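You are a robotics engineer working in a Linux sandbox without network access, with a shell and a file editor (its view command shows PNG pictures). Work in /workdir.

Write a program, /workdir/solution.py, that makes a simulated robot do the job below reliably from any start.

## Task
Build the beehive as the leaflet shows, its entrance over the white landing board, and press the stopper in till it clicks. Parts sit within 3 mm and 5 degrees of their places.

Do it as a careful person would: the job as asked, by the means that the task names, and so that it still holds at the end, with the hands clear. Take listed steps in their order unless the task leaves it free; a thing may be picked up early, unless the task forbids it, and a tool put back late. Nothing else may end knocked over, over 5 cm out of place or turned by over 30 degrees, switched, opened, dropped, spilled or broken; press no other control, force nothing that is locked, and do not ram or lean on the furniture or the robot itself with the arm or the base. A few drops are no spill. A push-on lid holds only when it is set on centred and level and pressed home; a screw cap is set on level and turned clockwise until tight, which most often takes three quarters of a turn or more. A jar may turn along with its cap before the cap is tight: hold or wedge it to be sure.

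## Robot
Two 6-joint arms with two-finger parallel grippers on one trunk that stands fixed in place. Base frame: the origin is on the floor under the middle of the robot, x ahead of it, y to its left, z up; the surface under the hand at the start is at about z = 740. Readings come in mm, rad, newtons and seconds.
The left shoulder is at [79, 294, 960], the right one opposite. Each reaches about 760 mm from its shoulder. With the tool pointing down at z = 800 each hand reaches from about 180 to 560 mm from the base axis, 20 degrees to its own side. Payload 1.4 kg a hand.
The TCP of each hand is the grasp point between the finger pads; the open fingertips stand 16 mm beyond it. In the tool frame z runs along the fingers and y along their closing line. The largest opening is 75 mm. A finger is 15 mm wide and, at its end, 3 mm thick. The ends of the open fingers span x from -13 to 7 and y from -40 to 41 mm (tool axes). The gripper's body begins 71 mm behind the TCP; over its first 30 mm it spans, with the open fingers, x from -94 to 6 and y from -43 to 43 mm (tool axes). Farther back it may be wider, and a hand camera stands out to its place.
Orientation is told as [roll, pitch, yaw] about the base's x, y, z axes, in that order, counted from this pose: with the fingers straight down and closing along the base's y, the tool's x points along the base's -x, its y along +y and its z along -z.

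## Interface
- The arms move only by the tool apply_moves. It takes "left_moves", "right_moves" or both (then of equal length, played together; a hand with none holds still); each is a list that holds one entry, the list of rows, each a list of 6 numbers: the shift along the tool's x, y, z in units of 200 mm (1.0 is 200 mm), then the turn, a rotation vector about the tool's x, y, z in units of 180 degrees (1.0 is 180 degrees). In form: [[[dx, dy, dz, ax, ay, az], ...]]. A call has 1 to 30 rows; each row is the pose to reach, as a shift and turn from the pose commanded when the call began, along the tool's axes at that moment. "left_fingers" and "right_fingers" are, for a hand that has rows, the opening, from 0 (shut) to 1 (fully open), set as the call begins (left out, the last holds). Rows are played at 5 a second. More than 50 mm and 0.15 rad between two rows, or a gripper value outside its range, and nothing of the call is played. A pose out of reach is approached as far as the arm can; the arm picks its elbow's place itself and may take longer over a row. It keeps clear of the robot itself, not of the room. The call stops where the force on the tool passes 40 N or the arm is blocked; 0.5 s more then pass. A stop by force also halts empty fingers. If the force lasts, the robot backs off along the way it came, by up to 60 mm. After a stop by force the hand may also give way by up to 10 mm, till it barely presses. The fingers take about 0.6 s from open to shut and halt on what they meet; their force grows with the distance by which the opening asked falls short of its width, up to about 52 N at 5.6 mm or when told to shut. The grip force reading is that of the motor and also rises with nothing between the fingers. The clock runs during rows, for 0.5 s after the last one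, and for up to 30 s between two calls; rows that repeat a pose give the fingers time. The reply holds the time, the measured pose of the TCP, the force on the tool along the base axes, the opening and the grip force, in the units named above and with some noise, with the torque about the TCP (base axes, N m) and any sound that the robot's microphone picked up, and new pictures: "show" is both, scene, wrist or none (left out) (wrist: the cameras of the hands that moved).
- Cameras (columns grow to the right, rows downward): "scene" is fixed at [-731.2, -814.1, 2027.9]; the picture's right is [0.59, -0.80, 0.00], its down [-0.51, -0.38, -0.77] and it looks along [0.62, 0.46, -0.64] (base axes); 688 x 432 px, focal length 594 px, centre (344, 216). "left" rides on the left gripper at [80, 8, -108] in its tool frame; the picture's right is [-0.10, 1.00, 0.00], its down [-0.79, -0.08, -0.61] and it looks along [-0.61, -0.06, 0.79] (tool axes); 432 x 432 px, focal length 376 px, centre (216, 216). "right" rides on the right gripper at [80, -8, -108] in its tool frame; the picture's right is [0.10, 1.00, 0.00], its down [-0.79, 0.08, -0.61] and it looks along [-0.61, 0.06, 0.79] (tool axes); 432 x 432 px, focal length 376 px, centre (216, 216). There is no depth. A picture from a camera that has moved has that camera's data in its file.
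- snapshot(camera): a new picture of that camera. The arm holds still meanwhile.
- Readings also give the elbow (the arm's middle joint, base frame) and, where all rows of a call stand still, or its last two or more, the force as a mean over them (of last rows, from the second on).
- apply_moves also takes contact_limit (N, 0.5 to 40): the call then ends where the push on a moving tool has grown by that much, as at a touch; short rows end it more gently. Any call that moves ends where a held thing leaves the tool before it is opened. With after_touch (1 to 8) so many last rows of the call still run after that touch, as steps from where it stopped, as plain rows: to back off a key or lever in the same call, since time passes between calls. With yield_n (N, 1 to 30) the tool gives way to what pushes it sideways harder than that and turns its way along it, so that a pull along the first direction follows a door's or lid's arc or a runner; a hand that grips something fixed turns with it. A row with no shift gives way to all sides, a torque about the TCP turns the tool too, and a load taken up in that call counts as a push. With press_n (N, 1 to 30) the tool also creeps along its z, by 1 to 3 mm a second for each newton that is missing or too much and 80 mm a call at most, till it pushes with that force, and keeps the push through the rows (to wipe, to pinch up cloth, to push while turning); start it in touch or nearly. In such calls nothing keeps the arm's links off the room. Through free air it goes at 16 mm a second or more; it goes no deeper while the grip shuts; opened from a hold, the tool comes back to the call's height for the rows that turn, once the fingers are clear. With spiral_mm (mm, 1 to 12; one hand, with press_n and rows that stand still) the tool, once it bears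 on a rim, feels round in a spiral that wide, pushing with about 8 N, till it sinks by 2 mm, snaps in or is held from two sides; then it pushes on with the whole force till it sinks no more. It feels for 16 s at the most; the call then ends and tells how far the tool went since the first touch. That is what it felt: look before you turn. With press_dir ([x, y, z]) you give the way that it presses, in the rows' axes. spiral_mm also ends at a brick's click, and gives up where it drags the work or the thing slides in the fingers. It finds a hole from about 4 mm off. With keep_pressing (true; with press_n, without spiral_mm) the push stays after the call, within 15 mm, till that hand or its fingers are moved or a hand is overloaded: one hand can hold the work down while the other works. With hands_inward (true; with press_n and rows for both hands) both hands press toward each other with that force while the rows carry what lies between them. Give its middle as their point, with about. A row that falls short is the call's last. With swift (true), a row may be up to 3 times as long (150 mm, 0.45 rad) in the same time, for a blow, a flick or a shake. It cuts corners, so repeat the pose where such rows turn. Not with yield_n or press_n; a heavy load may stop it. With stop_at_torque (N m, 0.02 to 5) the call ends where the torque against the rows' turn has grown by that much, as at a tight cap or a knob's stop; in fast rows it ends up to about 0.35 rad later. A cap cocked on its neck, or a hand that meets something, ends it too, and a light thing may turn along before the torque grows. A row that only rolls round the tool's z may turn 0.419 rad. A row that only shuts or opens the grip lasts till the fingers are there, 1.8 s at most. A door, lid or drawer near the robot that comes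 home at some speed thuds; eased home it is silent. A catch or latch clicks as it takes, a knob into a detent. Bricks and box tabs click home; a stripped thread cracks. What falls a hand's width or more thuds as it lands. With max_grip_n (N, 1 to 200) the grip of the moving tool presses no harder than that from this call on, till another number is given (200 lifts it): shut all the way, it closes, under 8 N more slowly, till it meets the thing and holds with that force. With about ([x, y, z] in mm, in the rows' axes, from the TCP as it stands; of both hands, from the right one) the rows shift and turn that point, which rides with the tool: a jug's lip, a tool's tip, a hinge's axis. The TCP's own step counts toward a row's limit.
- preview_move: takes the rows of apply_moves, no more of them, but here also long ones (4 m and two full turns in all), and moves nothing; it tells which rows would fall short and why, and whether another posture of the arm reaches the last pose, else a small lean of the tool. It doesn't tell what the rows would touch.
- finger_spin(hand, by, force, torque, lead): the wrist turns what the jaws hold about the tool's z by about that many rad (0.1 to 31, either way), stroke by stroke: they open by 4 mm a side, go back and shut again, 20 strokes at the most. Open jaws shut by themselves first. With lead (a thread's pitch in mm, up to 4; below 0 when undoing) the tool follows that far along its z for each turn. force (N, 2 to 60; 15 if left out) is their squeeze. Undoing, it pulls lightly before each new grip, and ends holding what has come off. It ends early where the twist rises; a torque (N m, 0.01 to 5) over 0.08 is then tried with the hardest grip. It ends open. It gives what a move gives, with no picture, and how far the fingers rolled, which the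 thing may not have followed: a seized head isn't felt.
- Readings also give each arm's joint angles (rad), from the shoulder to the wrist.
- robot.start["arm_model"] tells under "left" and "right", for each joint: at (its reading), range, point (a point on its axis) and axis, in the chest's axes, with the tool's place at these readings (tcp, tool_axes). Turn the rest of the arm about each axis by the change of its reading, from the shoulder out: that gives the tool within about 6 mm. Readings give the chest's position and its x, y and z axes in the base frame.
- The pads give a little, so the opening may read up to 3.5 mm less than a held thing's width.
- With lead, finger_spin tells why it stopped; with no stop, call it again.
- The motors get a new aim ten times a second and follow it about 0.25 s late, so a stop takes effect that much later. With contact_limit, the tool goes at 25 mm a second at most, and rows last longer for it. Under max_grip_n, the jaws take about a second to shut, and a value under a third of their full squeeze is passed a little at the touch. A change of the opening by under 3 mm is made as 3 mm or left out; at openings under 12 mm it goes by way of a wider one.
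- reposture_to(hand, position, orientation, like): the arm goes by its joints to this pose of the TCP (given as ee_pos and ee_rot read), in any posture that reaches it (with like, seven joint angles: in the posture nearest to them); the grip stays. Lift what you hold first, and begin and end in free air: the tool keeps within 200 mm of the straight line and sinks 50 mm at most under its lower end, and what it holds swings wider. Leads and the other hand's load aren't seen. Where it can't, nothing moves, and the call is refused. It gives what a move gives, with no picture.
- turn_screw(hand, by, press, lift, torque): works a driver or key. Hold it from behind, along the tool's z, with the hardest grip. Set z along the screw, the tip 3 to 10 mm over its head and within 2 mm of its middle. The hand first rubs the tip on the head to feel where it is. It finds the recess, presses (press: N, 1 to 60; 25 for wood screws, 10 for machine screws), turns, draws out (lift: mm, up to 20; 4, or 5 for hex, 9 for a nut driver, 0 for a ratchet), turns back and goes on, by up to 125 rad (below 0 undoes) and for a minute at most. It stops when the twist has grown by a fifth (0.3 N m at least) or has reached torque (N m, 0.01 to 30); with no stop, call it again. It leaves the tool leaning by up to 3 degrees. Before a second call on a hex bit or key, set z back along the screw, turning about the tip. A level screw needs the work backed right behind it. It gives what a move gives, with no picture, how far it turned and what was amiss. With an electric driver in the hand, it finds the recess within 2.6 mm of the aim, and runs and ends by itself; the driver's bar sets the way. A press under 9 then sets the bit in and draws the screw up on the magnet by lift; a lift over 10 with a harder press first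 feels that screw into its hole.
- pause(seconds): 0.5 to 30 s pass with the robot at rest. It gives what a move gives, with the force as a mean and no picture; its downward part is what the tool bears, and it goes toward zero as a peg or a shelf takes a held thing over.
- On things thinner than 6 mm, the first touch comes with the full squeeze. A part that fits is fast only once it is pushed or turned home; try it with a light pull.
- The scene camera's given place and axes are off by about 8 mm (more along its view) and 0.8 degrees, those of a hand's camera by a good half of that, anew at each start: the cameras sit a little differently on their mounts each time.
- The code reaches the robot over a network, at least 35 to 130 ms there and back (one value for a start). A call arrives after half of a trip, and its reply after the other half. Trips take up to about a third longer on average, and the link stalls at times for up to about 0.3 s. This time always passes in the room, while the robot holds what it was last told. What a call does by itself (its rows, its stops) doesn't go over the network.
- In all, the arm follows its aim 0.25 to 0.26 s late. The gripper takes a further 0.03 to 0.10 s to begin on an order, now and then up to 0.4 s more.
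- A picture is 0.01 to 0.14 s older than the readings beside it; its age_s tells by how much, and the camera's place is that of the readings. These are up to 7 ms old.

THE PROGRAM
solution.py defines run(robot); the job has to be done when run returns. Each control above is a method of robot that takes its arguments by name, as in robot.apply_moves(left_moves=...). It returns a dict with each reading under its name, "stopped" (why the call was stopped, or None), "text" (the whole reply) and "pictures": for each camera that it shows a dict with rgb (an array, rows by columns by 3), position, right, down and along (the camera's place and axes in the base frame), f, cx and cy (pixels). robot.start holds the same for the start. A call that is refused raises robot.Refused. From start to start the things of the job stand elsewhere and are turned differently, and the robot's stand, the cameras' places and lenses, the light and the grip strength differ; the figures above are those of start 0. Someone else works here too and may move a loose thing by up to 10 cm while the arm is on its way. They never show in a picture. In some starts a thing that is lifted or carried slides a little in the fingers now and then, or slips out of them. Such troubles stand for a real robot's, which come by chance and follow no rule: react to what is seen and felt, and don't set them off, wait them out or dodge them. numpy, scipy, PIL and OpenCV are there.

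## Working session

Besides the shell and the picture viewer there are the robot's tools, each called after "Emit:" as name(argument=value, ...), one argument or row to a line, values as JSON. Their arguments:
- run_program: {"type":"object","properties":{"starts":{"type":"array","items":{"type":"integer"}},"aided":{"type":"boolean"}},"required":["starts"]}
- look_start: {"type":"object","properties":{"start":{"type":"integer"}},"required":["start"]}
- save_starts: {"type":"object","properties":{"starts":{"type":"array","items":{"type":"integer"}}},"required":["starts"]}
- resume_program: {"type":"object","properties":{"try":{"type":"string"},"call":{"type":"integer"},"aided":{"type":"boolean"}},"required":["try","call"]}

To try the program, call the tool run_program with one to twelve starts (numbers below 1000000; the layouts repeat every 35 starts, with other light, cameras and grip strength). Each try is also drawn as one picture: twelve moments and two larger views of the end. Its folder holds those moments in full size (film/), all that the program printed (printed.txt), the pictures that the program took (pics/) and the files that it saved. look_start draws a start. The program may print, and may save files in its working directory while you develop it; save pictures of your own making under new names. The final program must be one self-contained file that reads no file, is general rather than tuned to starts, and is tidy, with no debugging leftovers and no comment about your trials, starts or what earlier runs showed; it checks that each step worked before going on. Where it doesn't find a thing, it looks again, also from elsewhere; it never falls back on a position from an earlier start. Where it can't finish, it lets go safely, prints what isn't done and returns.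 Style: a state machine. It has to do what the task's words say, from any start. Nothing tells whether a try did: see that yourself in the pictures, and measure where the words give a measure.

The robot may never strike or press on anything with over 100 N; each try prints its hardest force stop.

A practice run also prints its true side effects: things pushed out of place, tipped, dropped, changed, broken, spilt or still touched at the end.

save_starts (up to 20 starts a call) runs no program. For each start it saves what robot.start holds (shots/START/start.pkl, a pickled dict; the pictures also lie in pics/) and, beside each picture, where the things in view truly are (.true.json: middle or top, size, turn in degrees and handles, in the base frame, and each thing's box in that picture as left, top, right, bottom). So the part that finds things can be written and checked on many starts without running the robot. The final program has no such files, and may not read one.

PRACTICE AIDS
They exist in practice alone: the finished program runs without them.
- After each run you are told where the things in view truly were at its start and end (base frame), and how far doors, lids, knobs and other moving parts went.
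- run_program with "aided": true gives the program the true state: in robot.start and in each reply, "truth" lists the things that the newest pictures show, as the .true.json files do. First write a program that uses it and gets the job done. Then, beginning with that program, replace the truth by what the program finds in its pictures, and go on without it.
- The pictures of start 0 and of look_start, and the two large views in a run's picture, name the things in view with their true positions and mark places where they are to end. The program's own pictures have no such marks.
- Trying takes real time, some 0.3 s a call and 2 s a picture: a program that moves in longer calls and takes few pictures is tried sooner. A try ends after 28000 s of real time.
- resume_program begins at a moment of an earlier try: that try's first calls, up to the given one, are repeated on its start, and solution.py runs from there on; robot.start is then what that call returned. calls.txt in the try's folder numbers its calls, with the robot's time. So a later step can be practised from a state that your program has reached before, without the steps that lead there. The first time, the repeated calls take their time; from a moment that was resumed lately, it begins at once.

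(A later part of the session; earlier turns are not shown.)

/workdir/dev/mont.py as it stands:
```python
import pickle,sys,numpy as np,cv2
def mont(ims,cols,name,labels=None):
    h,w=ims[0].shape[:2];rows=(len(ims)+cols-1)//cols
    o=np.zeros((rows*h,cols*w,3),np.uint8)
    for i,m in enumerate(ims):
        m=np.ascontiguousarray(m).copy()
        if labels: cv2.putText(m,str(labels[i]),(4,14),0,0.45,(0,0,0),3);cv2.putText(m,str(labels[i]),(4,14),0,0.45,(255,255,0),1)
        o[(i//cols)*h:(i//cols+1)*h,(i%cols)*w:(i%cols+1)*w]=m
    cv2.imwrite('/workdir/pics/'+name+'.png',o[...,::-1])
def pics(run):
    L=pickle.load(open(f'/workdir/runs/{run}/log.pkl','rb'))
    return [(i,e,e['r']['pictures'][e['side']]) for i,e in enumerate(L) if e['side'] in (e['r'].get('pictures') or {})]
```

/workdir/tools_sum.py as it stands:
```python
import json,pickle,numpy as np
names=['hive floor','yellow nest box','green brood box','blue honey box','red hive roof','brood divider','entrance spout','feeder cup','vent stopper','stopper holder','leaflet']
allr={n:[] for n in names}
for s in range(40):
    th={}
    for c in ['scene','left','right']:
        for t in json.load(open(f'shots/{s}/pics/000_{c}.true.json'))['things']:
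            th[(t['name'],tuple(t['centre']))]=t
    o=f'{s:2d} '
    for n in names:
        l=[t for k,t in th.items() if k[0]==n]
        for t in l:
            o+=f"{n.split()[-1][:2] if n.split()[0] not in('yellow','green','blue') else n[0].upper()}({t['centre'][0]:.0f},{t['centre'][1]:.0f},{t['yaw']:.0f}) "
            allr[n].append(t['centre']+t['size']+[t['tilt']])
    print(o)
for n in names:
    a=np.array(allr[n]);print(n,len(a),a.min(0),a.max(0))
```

```bash
cd /workdir; cat dev/src/e_vision.py; cat dev/harness.py dev/env.py dev/logs.py dev/x_survey.py
```

```text
# ---------------------------------------------------------------- vision

# Colours against the table's: middle and spread of the logarithms of red / green,
# green / blue and brightness.
COLOURS = {
    "yellow": ((0.08, 0.65, 0.1), (0.2, 0.3, 0.9)),
    "green": ((-0.62, 0.17, -0.5), (0.28, 0.25, 1.2)),
    "blue": ((-0.55, -0.72, -0.4), (0.3, 0.3, 1.2)),
    "red": ((0.87, -0.13, -0.3), (0.28, 0.22, 1.0)),
    "orange": ((0.4, 0.66, -0.4), (0.22, 0.34, 0.9)),
    "brown": ((0.29, 0.06, -0.8), (0.16, 0.18, 0.65)),
    "dark": ((0.16, -0.08, -1.1), (0.13, 0.17, 0.65)),
    "pale": ((0.14, 0.18, -0.1), (0.12, 0.14, 0.6)),
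    "white": ((-0.18, -0.32, 0.2), (0.16, 0.17, 0.45)),
}


def log_colour(rgb):
    red, green, blue = np.moveaxis(np.log(rgb + 8.0), -1, 0)
    return np.stack([red - green, green - blue, np.maximum(np.maximum(red, green), blue)], -1)


def contrast(change):
    """The size of relative changes in red, green and blue; those of hue count double."""
    grey = change.mean(-1, keepdims=True)
    return np.sqrt(grey[..., 0] ** 2 + 4 * ((change - grey) ** 2).sum(-1))


@dataclass
class Sighting:
    """A shape fitted to a picture: its pose before the camera, and the fit's normal equations."""
    pose: np.ndarray
    quality: float = 0.0
    count: int = 0
    info: np.ndarray = None
    pull: np.ndarray = None


class Picture:
    """A hand camera's picture, and the fitting of shapes to it. Poses are in the camera's frame."""

    def __init__(self, shot):
        self.rgb = cv2.GaussianBlur(shot["rgb"].astype(np.float32), (0, 0), 0.7)
        self.focal, self.centre = shot["f"], np.array([shot["cx"], shot["cy"]]) - 0.5
        self.size = np.array(self.rgb.shape[1::-1])
        self.blocked = np.zeros(self.rgb.shape[:2], bool)
        self.tint = log_colour(cv2.GaussianBlur(self.rgb, (0, 0), 0.8))
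        self.grain = None

    def paint(self, colour, table):
        """How well each pixel agrees with a colour, from 0 to 1."""
        middle, spread = COLOURS[colour]
        tint = self.tint - table
        if colour == "pale":
            bare = np.float32((norm(tint[..., :2], axis=-1) < 0.15) & ~self.blocked)[..., None]
            near = cv2.blur(np.dstack([tint * bare, bare]), (121, 121))
            tint = tint - near[..., :3] / (near[..., 3:] + 0.1)
        return np.float32(np.exp(-0.7 * (((tint - middle) / spread) ** 2).sum(-1) ** 2))

    def stands_out(self, spot, pose):
        """Evidence, for or against, that the first of three points differs from the other two."""
        pixels = self.project(carry(pose, spot))
        centre, *beside = np.log(self.sample(self.rgb, pixels[None])[0] + 12)
        size = abs(np.linalg.det(pixels[1:] - pixels[0])) / 2
        return np.clip(contrast(centre - beside).min() - 0.27, -0.2, 0.2) * 5 * np.clip(size / 120 - 0.2, 0, 1)

    def project(self, points):
        return points[..., :2] / np.maximum(points[..., 2:], 1) * self.focal + self.centre

    def rays(self, pixels):
        return np.concatenate([(pixels - self.centre) / self.focal, np.ones(pixels.shape[:-1] + (1,))], -1)

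    def sample(self, image, pixels):
        return cv2.remap(image, pixels.astype(np.float32), None, cv2.INTER_LINEAR, borderMode=cv2.BORDER_REPLICATE)

    def silhouette(self, solids, pose, corner=(0, 0), size=None):
        """How much of each pixel convex solids cover."""
        cover = np.zeros(tuple(self.size if size is None else size)[::-1], np.uint8)
        for solid in solids:
            points = carry(pose, solid)
            if points[:, Z].min() > 5:
                pixels = np.clip(self.project(points) - corner, -4000, 4000)
                cv2.fillConvexPoly(cover, cv2.convexHull(np.int32(pixels * 16)), 255, cv2.LINE_8, 4)
        return cover.astype(np.float32) / 255

    def block(self, solids, pose, border):
        disc = cv2.getStructuringElement(cv2.MORPH_ELLIPSE, (2 * border + 1,) * 2)
        self.blocked |= cv2.dilate(self.silhouette(solids, pose), disc) > 0

    def shows(self, points, others):
        """Which points lie in the picture with nothing known in front of them."""
        pixels = self.project(points)
        shown = (points[:, Z] > 15) & (pixels > 3).all(1) & (pixels < self.size - 4).all(1)
        shown[shown] = ~self.blocked[tuple(np.int32(pixels[shown] + 0.5).T[::-1])]
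        for shape, pose in others:
            if shown.any():
                back = inv(pose)
                shown[shown] = ~shape.hides(back[:3, 3], carry(back, points[shown]), -0.4)
        return shown

    def outline(self, shape, pose, others=None):
        """A shape's edge points that face the camera; with others, only those in plain view."""
        eye = inv(pose)[:3, 3]
        points, tangents, edges = shape.outline(eye)
        keep = ~shape.hides(eye, points, 0.25)
        if others is not None:
            keep[keep] = self.shows(carry(pose, points[keep]), others)
        points, pixels = points[keep], self.project(carry(pose, points[keep]))
        along = unit(self.project(carry(pose, points + 0.1 * tangents[keep])) - pixels)
        return points, pixels, along, edges[keep]

    def find_edges(self, pixels, along, blur):
        """For each expected edge point, the likeliest edge across from it and how strong that is."""
        across = along[:, ::-1] * [-1, 1]
        offsets = np.arange(-np.ceil(2.5 * blur) - 1.5, np.ceil(2.5 * blur) + 1.6, 0.5)
        scan = pixels[:, None] + offsets[:, None] * across[:, None]
        profile = np.mean([self.sample(self.rgb, scan + k * along[:, None]) for k in (-1.5, 0, 1.5)], axis=0) + 12
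        rise, level, offsets = profile[:, 4:] - profile[:, :-4], (profile[:, 4:] + profile[:, :-4]) / 2, offsets[2:-2]
        strength = contrast(rise / level)
        inner, rows = strength[:, 1:-1], np.arange(len(pixels))
        merit = ((inner >= strength[:, :-2]) & (inner > strength[:, 2:])) * inner / (inner + 0.15)
        merit *= np.exp(-0.5 * (offsets[1:-1] / blur) ** 2)
        best = merit.argmax(1) + 1
        weight = np.clip((strength[rows, best] - 0.03) / 0.15, 0, 1) * (merit.max(1) > 0)
        hue = rise[rows, best] / level[rows, best]
        slope = (rise * ((4 * hue - 11 / 3 * hue.mean(1, keepdims=True)) / level[rows, best])[:, None]).sum(2)
        for _ in range(2):
            best = np.clip(best + np.argmax([slope[rows, best + k] for k in (-1, 0, 1)], 0) - 1, 1, len(offsets) - 2)
        a, b, c = (slope[rows, best + k] for k in (-1, 0, 1))
        offset = offsets[best] + 0.5 * np.clip(0.5 * (a - c) / np.minimum(a - 2 * b + c, -1e-9), -1, 1)
        return pixels + offset[:, None] * across, across, weight

    def slopes(self, pose, points, across):
        """How points move across the picture as their pose changes."""
        seen = carry(pose, points)
        slope = np.c_[across, -(across * seen[:, :2]).sum(1) / seen[:, Z]] * self.focal / seen[:, Z:] @ pose[:3, :3]
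        return np.c_[slope, np.cross(points, slope)]

    def fit(self, shape, pose, doubt, others=(), widest=8):
        """Draw a shape onto the picture's edges, starting from a pose with the given covariance."""
        start, prior = inv(pose), inv(doubt)
        for blur in [b for b in (8, 6, 4, 3, 2, 1.5, 1.2) if b <= widest]:
            points, pixels, along, edges = self.outline(shape, pose, others)
            if len(points) < 10:
                return Sighting(pose)
            found, across, strength = self.find_edges(pixels, along, blur)
            for _ in range(3):
                miss = ((found - self.project(carry(pose, points))) * across).sum(1)
                slope, noise = self.slopes(pose, points, across), max(blur / 2, 0.7)
                weight = strength / (1 + (miss / noise) ** 2) ** 2
                bias = 0.2 ** 2 + (0.25 * self.focal / carry(pose, points)[:, Z]) ** 2
                weight /= 0.5 * noise ** 2 + bias * np.bincount(edges, weight)[edges]
                info, pull = slope.T @ (weight[:, None] * slope), slope.T @ (weight * miss)
                step = np.linalg.solve(info + prior, pull - prior @ as_step(start @ pose))
                pose = pose @ as_pose(step)
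        quality = (strength * np.exp(-0.5 * miss ** 2 / (0.5 + 1.5 * bias))).mean()
        return Sighting(pose, quality, len(points), info, pull - info @ step)

    def match(self, shape, pose, reach, paint=None):
        """The shift in the picture that best lays a shape on like edges and on its paint."""
        if self.grain is None:
            dx, dy = (cv2.Sobel(np.log(self.rgb + 12), -1, k, 1 - k) / 4 for k in (1, 0))
            field = np.stack([contrast(dx) ** 2 - contrast(dy) ** 2,
                              (contrast(dx + dy) ** 2 - contrast(dx - dy) ** 2) / 2], -1)
            self.grain = field / (norm(field, axis=-1, keepdims=True) + 0.1 ** 2) * ~self.blocked[..., None]
            self.grain = cv2.GaussianBlur(self.grain, (0, 0), 1.5)
        _, pixels, along, _ = self.outline(shape, pose)
        inside = (pixels > -reach).all(1) & (pixels < self.size + reach).all(1)
        if inside.sum() < 10:
            return np.zeros(2), -1.0
        pixels, along = np.int32(np.round(pixels[inside])), along[inside]
        corner, size = pixels.min(0), np.ptp(pixels, axis=0) + 1
        stencil = np.zeros((size[1], size[0], 3), np.float32)
        stencil[tuple((pixels - corner).T[::-1])] = np.c_[
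            along[:, Y] ** 2 - along[:, X] ** 2, -2 * along[:, X] * along[:, Y], np.zeros(len(along))] / len(along)
        layers = np.dstack([self.grain, np.zeros_like(self.blocked) if paint is None else 2 * paint - 1])
        layers = np.float32(layers * ~self.blocked[..., None])
        if paint is not None:
            cover = self.silhouette(shape.hulls, pose, corner, size)
            stencil[..., 2] = 0.5 * cover / (cover.sum() + 1)
        window = cv2.warpAffine(layers, np.c_[np.eye(2), reach - corner], tuple(map(int, size + 2 * reach)))
        _, score, _, best = cv2.minMaxLoc(cv2.matchTemplate(window, stencil, cv2.TM_CCORR))
        return np.array(best) - reach, score

    def shifted(self, pose, pixels):
        """A pose swung round the camera so that its image moves by so many pixels."""
        ray = unit(pose[:3, 3])
        return as_pose(np.r_[0, 0, 0, np.cross(ray, unit(self.rays(self.project(ray * 100) + pixels)))]) @ pose


def find_fingertips(pictures, count):
    """The tips of the dark fingers, from pictures with the same opening and differing backgrounds."""
    light = np.max([picture.rgb.max(2) for picture in pictures], axis=0)
    _, labels = cv2.connectedComponents(cv2.morphologyEx(np.uint8(light < 105), cv2.MORPH_OPEN, np.ones((3, 3))))
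    hand = np.isin(labels, labels[-120:]) & (labels > 0)
    hand[-1] = True
    tips = []
    for columns in np.array_split(np.arange(hand.shape[1]), count):
        rows, at = np.nonzero(hand[:, columns])
        top = rows < rows.min() + 5
        tips.append([columns[at[top]].mean(), rows.min() - 0.5])
    return np.array(tips)




# ---------------------------------------------------------------- DEV HARNESS
import pickle as _pk, time as _tm, traceback as _tb
np.set_printoptions(precision=2, suppress=True, linewidth=170)
class _Rec:
    def __init__(s, robot):
        s.r = robot; s.start = robot.start; s.Refused = robot.Refused; s.log = [('start', {}, robot.start)]; s.truth = {}; s._note(robot.start)
    def _note(s, r):
        got = {}
        for t in r.get('truth') or []: got.setdefault(t['name'], []).append(t)
        s.truth.update(got); s.fresh = got; s.clock = r.get('clock')
    def __getattr__(s, n):
        def f(**k):
            try: r = getattr(s.r, n)(**k)
            except s.Refused as e:
                s.log.append((n, k, str(e))); raise
            s.log.append((n, k, r)); s._note(r)
            if r.get('stopped'): print('   STOP call', len(s.log) - 1, r['stopped'])
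            return r
        return f
_run = run
def run(robot):
    import sys
    global REC
    REC = _Rec(robot); out = sys.stdout; sys.stdout = open('out.txt', 'w', buffering=1); t = _tm.time()
    try: _run(REC)
    except Exception: _tb.print_exc(file=sys.stdout)
    print('real', round(_tm.time() - t), 'cpu', round(_tm.process_time()), 'sim', REC.clock, 'calls', len(REC.log), 'pics', sum(len(r.get('pictures') or {}) for n, k, r in REC.log if isinstance(r, dict)), 'began', _tm.strftime('%H:%M:%S', _tm.localtime(t)))
    sys.stdout = out; _pk.dump(REC.log, open('log.pkl', 'wb'))
    print(''.join(open('out.txt').readlines()[-2:])[-300:])
import sys,glob,os;sys.path.insert(0,'/workdir/dev')
for _f in sorted(glob.glob('/workdir/dev/src/*.py')): exec(compile(open(_f).read(),_f,'exec'))
from logs import *
import json
np.set_printoptions(precision=2,suppress=True,linewidth=170)
KINDS={k.name:k for k in(FLOOR,NEST,BROOD,HONEY,ROOF,DIVIDER,SPOUT,CUP,STOPPER,HOLDER,JAR)};KINDS['sealed honey jar']=JAR
def truepose(t):
    off={'hive floor':15,'entrance spout':0.5}.get(t['name'],0)
    return shift(np.r_[t['centre'][:2],t['foot_top_z'][0]])@turn(Z,rad(t['yaw']))@shift([0,off,0])
def draw(pic,items,z=2,mask=True):
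    im=np.clip(pic.rgb,0,255).astype(np.uint8)
    if mask: im[pic.blocked]=im[pic.blocked]//2+np.uint8([60,0,60])
    im=cv2.resize(im,None,fx=z,fy=z,interpolation=cv2.INTER_CUBIC)
    for k,(sh,X_) in enumerate(items):
        for u in pic.outline(sh,X_,[o for j,o in enumerate(items) if j!=k])[1]: cv2.circle(im,tuple(((u+0.5)*z*16-8).round().astype(int)),int(8*z),(0,255,255),-1,cv2.LINE_AA,4)
    return im
import pickle,glob,numpy as np,cv2
from mont import mont
def load(run): return pickle.load(open(f'/workdir/runs/{run}/log.pkl','rb'))
def shots(L,scene=False):
    return [(i,s,r,p) for i,(n,k,r) in enumerate(L) if isinstance(r,dict) for s,p in (r.get('pictures') or {}).items() if scene or s!='scene']
if __name__=='__main__':
    import sys
    run=sys.argv[1];S=shots(load(run));a,b=(int(x) for x in sys.argv[2:4]) if len(sys.argv)>3 else (0,9999)
    S=[s for s in S if a<=s[0]<=b];z=int(sys.argv[4]) if len(sys.argv)>4 else 288
    S=S[:(2000//z)*4]
    mont([cv2.resize(p['rgb'],(z,z),interpolation=cv2.INTER_AREA) for i,s,r,p in S],min(len(S),int(sys.argv[5]) if len(sys.argv)>5 else 1800//z),'m',[f'{i}{s[0]}' for i,s,r,p in S])
SURVEY={'left':[(235,110,985,-0.1,-3),(350,110,1005,-0.1,8),(370,340,1005,0,8),(235,340,985,0,-3),(215,520,985,0.2,0),(320,540,1005,0.15,8)],
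 'right':[(225,-430,985,0,-2),(370,-430,1005,0,8),(370,-250,1005,0,8),(235,-250,985,0,-3),(225,-80,985,0.15,-2),(330,-70,1005,0.1,8)]}
def line(a,b,n=30): return from_polar(np.linspace(to_polar(a),to_polar(b),n))
def run(robot):
    B=Belief();arms=[Arm(robot,s,B) for s in('left','right')]
    a=arms[1];a.follow(line(a.joints,a.solve(tool_pose([225,-430,985],0,0))))
    for a in arms:
        for x,y,z,b,t in SURVEY[a.side]:
            q=a.solve(tool_pose([x,y,z],b,rad(t)));a.follow(line(a.joints,q),opening=75 if t>5 else 0,show=True)
```

View /workdir/start0/pics/000_scene.png

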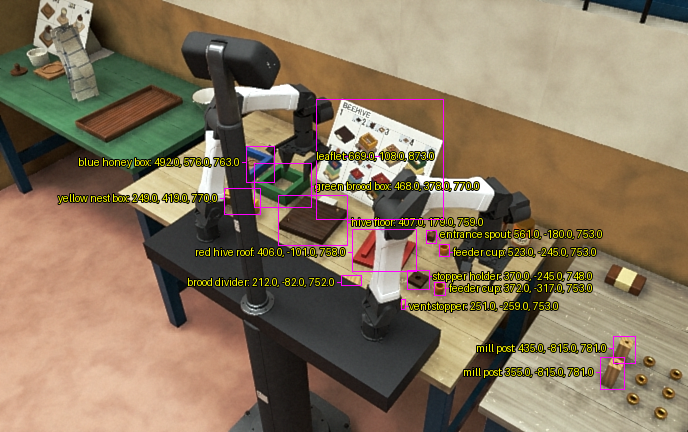

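```bash
cd /workdir; python3 dev/logs.py 011_start1 0 99 288 7; python3 tools_sum.py | head -50
```

```text
 0 fl(407,179,98) Y(249,419,-168) G(468,378,-88) B(492,576,4) ro(406,-101,-79) di(212,-82,-152) sp(561,-180,-84) cu(523,-245,116) cu(372,-317,19) st(251,-259,88) ho(370,-245,-90) le(669,108,-93) 
 1 fl(389,172,-84) Y(267,363,-95) G(490,367,-91) B(440,575,109) ro(510,-53,-71) di(293,-76,-60) sp(579,93,-21) cu(648,-299,-37) cu(548,-211,103) st(344,-237,-146) ho(420,-245,-90) 
 2 fl(339,110,-17) Y(300,320,-93) G(524,357,99) B(586,593,29) ro(559,-8,-77) di(716,-188,3) sp(360,-183,-169) cu(358,-314,-19) cu(490,-180,9) st(337,-85,0) ho(470,-295,-90) 
 3 fl(419,69,-84) Y(357,261,-91) G(539,259,-96) B(525,465,-162) ro(527,-124,-86) di(334,-103,72) sp(653,-243,-109) cu(236,-128,-144) cu(486,-246,131) st(321,-353,-107) ho(420,-345,-90) 
 4 fl(336,106,-89) Y(250,312,8) G(454,319,153) B(343,541,93) ro(452,-76,-91) di(253,-133,-160) sp(304,-436,103) cu(453,-316,115) cu(559,-358,-151) st(410,-217,-38) ho(370,-295,-90) le(683,148,-96) 
 5 fl(440,120,-90) Y(380,293,93) G(556,335,-102) B(464,514,172) ro(557,-71,-86) di(304,-160,-1) sp(414,-209,-20) cu(387,-31,73) cu(446,-129,-1) st(412,-339,-39) ho(470,-295,-90) 
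 6 fl(422,96,-90) Y(310,301,-77) G(542,332,176) B(405,589,7) ro(543,-100,-92) di(312,-102,37) sp(296,-283,24) cu(359,-254,-71) cu(539,-227,141) st(411,-406,122) ho(470,-295,-90) 
 7 fl(359,60,-80) Y(231,260,-86) G(442,288,-104) B(443,513,7) ro(474,-135,-92) di(225,-306,164) sp(307,-179,-6) cu(326,-99,82) cu(521,-402,-29) st(321,-401,93) ho(370,-345,-90) le(682,139,-85) 
 8 fl(308,175,-179) Y(353,376,-91) G(541,325,-90) B(414,554,94) ro(504,-35,-92) di(303,-74,-64) sp(542,-262,-173) cu(440,-341,-47) cu(479,-183,20) st(647,-58,89) ho(420,-245,-90) 
 9 fl(432,128,-87) Y(362,342,94) G(579,333,-98) B(462,544,-72) ro(548,-114,-93) di(331,-32,92) sp(256,-285,157) cu(560,-292,-3) cu(490,-392,97) st(410,-138,166) ho(470,-295,-90) 
10 fl(430,39,-86) Y(393,263,85) G(559,273,-90) B(437,462,97) ro(541,-188,-88) di(377,-189,-108) sp(535,-432,149) cu(620,-321,-174) cu(370,-328,-11) st(545,-362,155) ho(470,-345,-90) 
11 fl(367,124,-84) Y(232,322,94) G(452,347,-84) B(265,581,-134) ro(452,-126,-101) di(222,-80,87) sp(223,-250,23) cu(557,-281,65) cu(300,-403,104) st(635,-284,174) ho(370,-295,-90) le(684,162,-90) 
12 fl(510,154,170) Y(285,301,106) G(470,391,-92) B(507,579,-24) ro(483,-65,-2) di(261,105,59) sp(348,2,-113) cu(622,-185,-68) cu(328,-136,153) st(244,-92,-21) ho(420,-245,-90) le(724,132,-89) 
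13 fl(395,70,2) Y(335,292,-88) G(523,275,-1) B(505,491,134) ro(488,-160,-102) di(317,-260,-177) sp(507,-376,-29) cu(545,-314,-158) cu(514,-464,-145) st(600,-297,-40) ho(420,-345,-90) 
14 fl(477,116,8) Y(309,390,-160) G(507,316,-88) B(590,528,-116) ro(505,-85,-90) di(297,-125,-19) sp(269,21,-28) cu(596,-243,-14) cu(436,-447,-173) st(456,-205,164) ho(420,-295,-90) le(709,100,-91) 
15 fl(413,125,-88) Y(328,357,-55) G(515,320,-90) B(413,577,120) ro(505,-116,-94) di(295,-69,62) sp(367,-184,23) cu(476,-403,159) cu(644,-256,45) st(576,-310,169) ho(420,-295,-90) le(711,210,-86) 
16 fl(340,120,-90) Y(242,315,-73) G(487,345,15) B(390,578,-24) ro(491,-73,-94) di(243,-217,-23) sp(293,-2,-168) cu(203,-88,12) cu(487,-237,-138) st(662,-171,-3) ho(370,-295,-90) le(698,108,-88) 
17 fl(384,122,-98) Y(229,426,12) G(452,323,-97) B(464,548,-101) ro(456,-80,-87) di(212,-126,-128) sp(592,-230,136) cu(338,-415,54) cu(252,-336,-50) st(317,-167,-20) ho(370,-295,-90) le(677,92,-84) 
18 fl(436,138,-91) Y(255,324,-76) G(432,339,-85) B(433,548,72) ro(578,-230,176) di(219,42,-163) sp(332,-63,71) cu(319,-356,88) cu(285,-198,146) st(482,-99,-143) ho(370,-295,-90) le(683,114,-87) 
19 fl(371,63,98) Y(289,287,-102) G(465,270,-90) B(327,523,83) ro(443,-163,-93) di(263,-254,4) sp(318,-98,74) cu(617,-280,68) cu(220,-136,53) ho(370,-345,-90) le(670,81,-95) 
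20 fl(345,114,-176) Y(365,327,-95) G(545,257,-109) B(477,545,-69) ro(607,-38,-94) di(330,-189,175) sp(394,-70,-11) cu(648,-274,87) cu(460,-394,92) st(606,-197,-122) ho(470,-295,-90) 
21 fl(462,112,-91) Y(337,314,157) G(540,292,-92) B(514,580,20) ro(545,-123,-86) di(346,-140,-9) sp(468,-371,172) cu(249,71,20) cu(788,-148,-38) st(417,-234,12) ho(470,-295,-90) 
22 fl(391,164,-91) Y(332,365,89) G(501,364,-91) B(526,608,69) ro(508,-75,-91) di(344,-125,-1) sp(528,66,152) cu(386,-320,-123) cu(604,-326,-60) st(636,-253,-91) ho(420,-245,-90) le(719,143,-94) 
23 fl(340,67,-94) Y(352,290,-85) G(525,279,-94) B(528,498,165) ro(511,-136,-91) di(359,-134,-10) sp(503,-334,-176) cu(318,-228,-139) cu(259,-171,-159) st(605,-389,104) ho(420,-345,-90) le(726,56,-94) 
24 fl(501,82,-180) Y(440,270,-90) G(616,277,89) B(447,456,-113) ro(623,-138,-81) di(465,-216,174) sp(302,-170,69) cu(495,-106,-172) cu(656,62,-73) st(367,-319,-32) ho(520,-345,-90) 
25 fl(377,63,-90) Y(297,280,-77) G(474,336,-93) B(468,558,39) ro(495,-189,-93) di(314,-266,73) sp(684,-237,152) cu(546,-15,-121) cu(578,-326,20) st(484,-368,-158) ho(420,-345,-90) le(718,97,-88) 
26 fl(385,60,169) Y(350,310,128) G(555,304,-87) B(598,548,-58) ro(623,-457,160) di(495,-178,143) sp(693,-192,60) cu(566,-328,-91) cu(318,-239,-42) st(362,-420,62) ho(470,-345,-90) 
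27 fl(429,120,-108) Y(405,321,-180) G(594,328,-95) B(337,557,94) ro(549,-107,92) di(324,-285,-177) sp(474,-429,109) cu(330,-26,125) cu(538,-258,-80) st(607,-375,88) ho(470,-295,-90) 
28 fl(276,97,-180) Y(339,334,73) G(519,321,-87) B(371,542,12) ro(510,-83,-90) di(294,-103,112) sp(233,-233,-69) cu(630,-304,174) st(456,66,178) ho(420,-295,-90) le(725,96,-95) 
29 fl(455,105,-85) Y(294,323,178) G(463,347,-100) B(403,564,132) ro(500,-132,-89) di(332,-62,8) sp(651,-240,13) cu(538,-373,-169) st(519,-262,-115) ho(420,-295,-90) le(730,22,-93) 
30 fl(442,160,-99) Y(331,413,92) G(528,363,-89) B(365,622,22) ro(505,-35,-90) di(270,-45,-76) sp(376,-370,-2) cu(451,-171,123) cu(369,-35,-97) st(309,-257,118) ho(420,-245,-90) 
31 fl(453,71,-96) Y(360,308,-98) G(569,297,-89) B(499,523,119) ro(533,-137,-101) di(353,-242,-27) sp(379,-388,100) cu(487,-445,-129) cu(541,-304,25) st(580,-403,28) ho(470,-345,-90) 
32 fl(352,67,176) Y(328,286,-108) G(519,279,-95) B(330,492,-13) ro(510,-153,-90) di(323,-350,-96) sp(254,-137,-94) cu(618,-315,57) cu(354,-232,-29) st(356,-98,-179) ho(420,-345,-90) 
33 fl(367,71,-93) Y(244,272,-102) G(463,265,-85) B(408,500,13) ro(450,-147,-12) di(242,-95,173) sp(333,-487,-145) cu(472,-285,67) cu(194,-185,-87) st(282,-266,-51) ho(370,-345,-90) 
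34 fl(391,181,93) Y(327,456,-69) G(557,391,27) B(402,652,101) ro(584,-34,-96) di(333,-183,-118) sp(479,-158,-36) cu(405,-57,-87) cu(461,-314,67) st(562,-315,-74) ho(470,-245,-90) 
35 fl(407,179,98) Y(249,419,-168) G(468,378,-88) B(492,576,4) ro(406,-101,-79) di(212,-82,-152) sp(561,-180,-84) cu(523,-245,116) cu(372,-317,19) st(251,-259,88) ho(370,-245,-90) 
36 fl(389,172,-84) Y(267,363,-95) G(490,367,-91) B(440,575,109) ro(510,-53,-71) di(293,-76,-60) sp(579,93,-21) cu(648,-299,-37) cu(548,-211,103) st(344,-237,-146) ho(420,-245,-90) le(734,161,-91) 
37 fl(339,110,-17) Y(300,320,-93) G(524,357,99) B(586,593,29) ro(559,-8,-77) di(716,-188,3) sp(360,-183,-169) cu(358,-314,-19) cu(490,-180,9) st(337,-85,0) ho(470,-295,-90) 
38 fl(419,69,-84) Y(357,261,-91) G(539,259,-96) B(525,465,-162) ro(527,-124,-86) di(334,-103,72) sp(653,-243,-109) cu(236,-128,-144) cu(486,-246,131) st(321,-353,-107) ho(420,-345,-90) 
39 fl(336,106,-89) Y(250,312,8) G(454,319,153) B(343,541,93) ro(452,-76,-91) di(253,-133,-160) sp(304,-436,103) cu(453,-316,115) cu(559,-358,-151) st(410,-217,-38) ho(370,-295,-90) 
hive floor 40 [276.  39. 759. 168. 198.  38.   0.] [510. 181. 759. 168. 198.  38.   0.]
yellow nest box 40 [229. 260. 770. 140. 140.  60.   0.] [440. 456. 770. 140. 140.  60.   0.]
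green brood box 40 [432. 257. 770. 140. 140.  60.   0.] [616. 391. 770. 140. 140.  60.   0.]
blue honey box 40 [265. 456. 763. 140. 140.  46.   0.] [598. 652. 763. 140. 140.  46.   0.]
red hive roof 40 [ 406. -457.  758.  152.  152.   36.    0.] [623.  -8. 758. 152. 152.  36.   0.]
brood divider 40 [ 212. -350.  752.   98.   98.   24.    0.] [716. 105. 752.  98.  98.  24.   0.]
entrance spout 40 [ 223. -487.  753.   26.   39.   26.    0.] [693.  93. 753.  26.  39.  26.   0.]
feeder cup 78 [ 194. -464.  753.   28.   28.   27.    0.] [788.  71. 753.  28.  28.  27.   0.]
vent stopper 39 [ 244. -420.  753.   26.   26.   26.    0.] [662.  66. 753.  26.  26.  26.   0.]
stopper holder 40 [ 370. -345.  748.   48.   48.   16.    0.] [ 520. -245.  748.   48.   48.   16.    0.]
```

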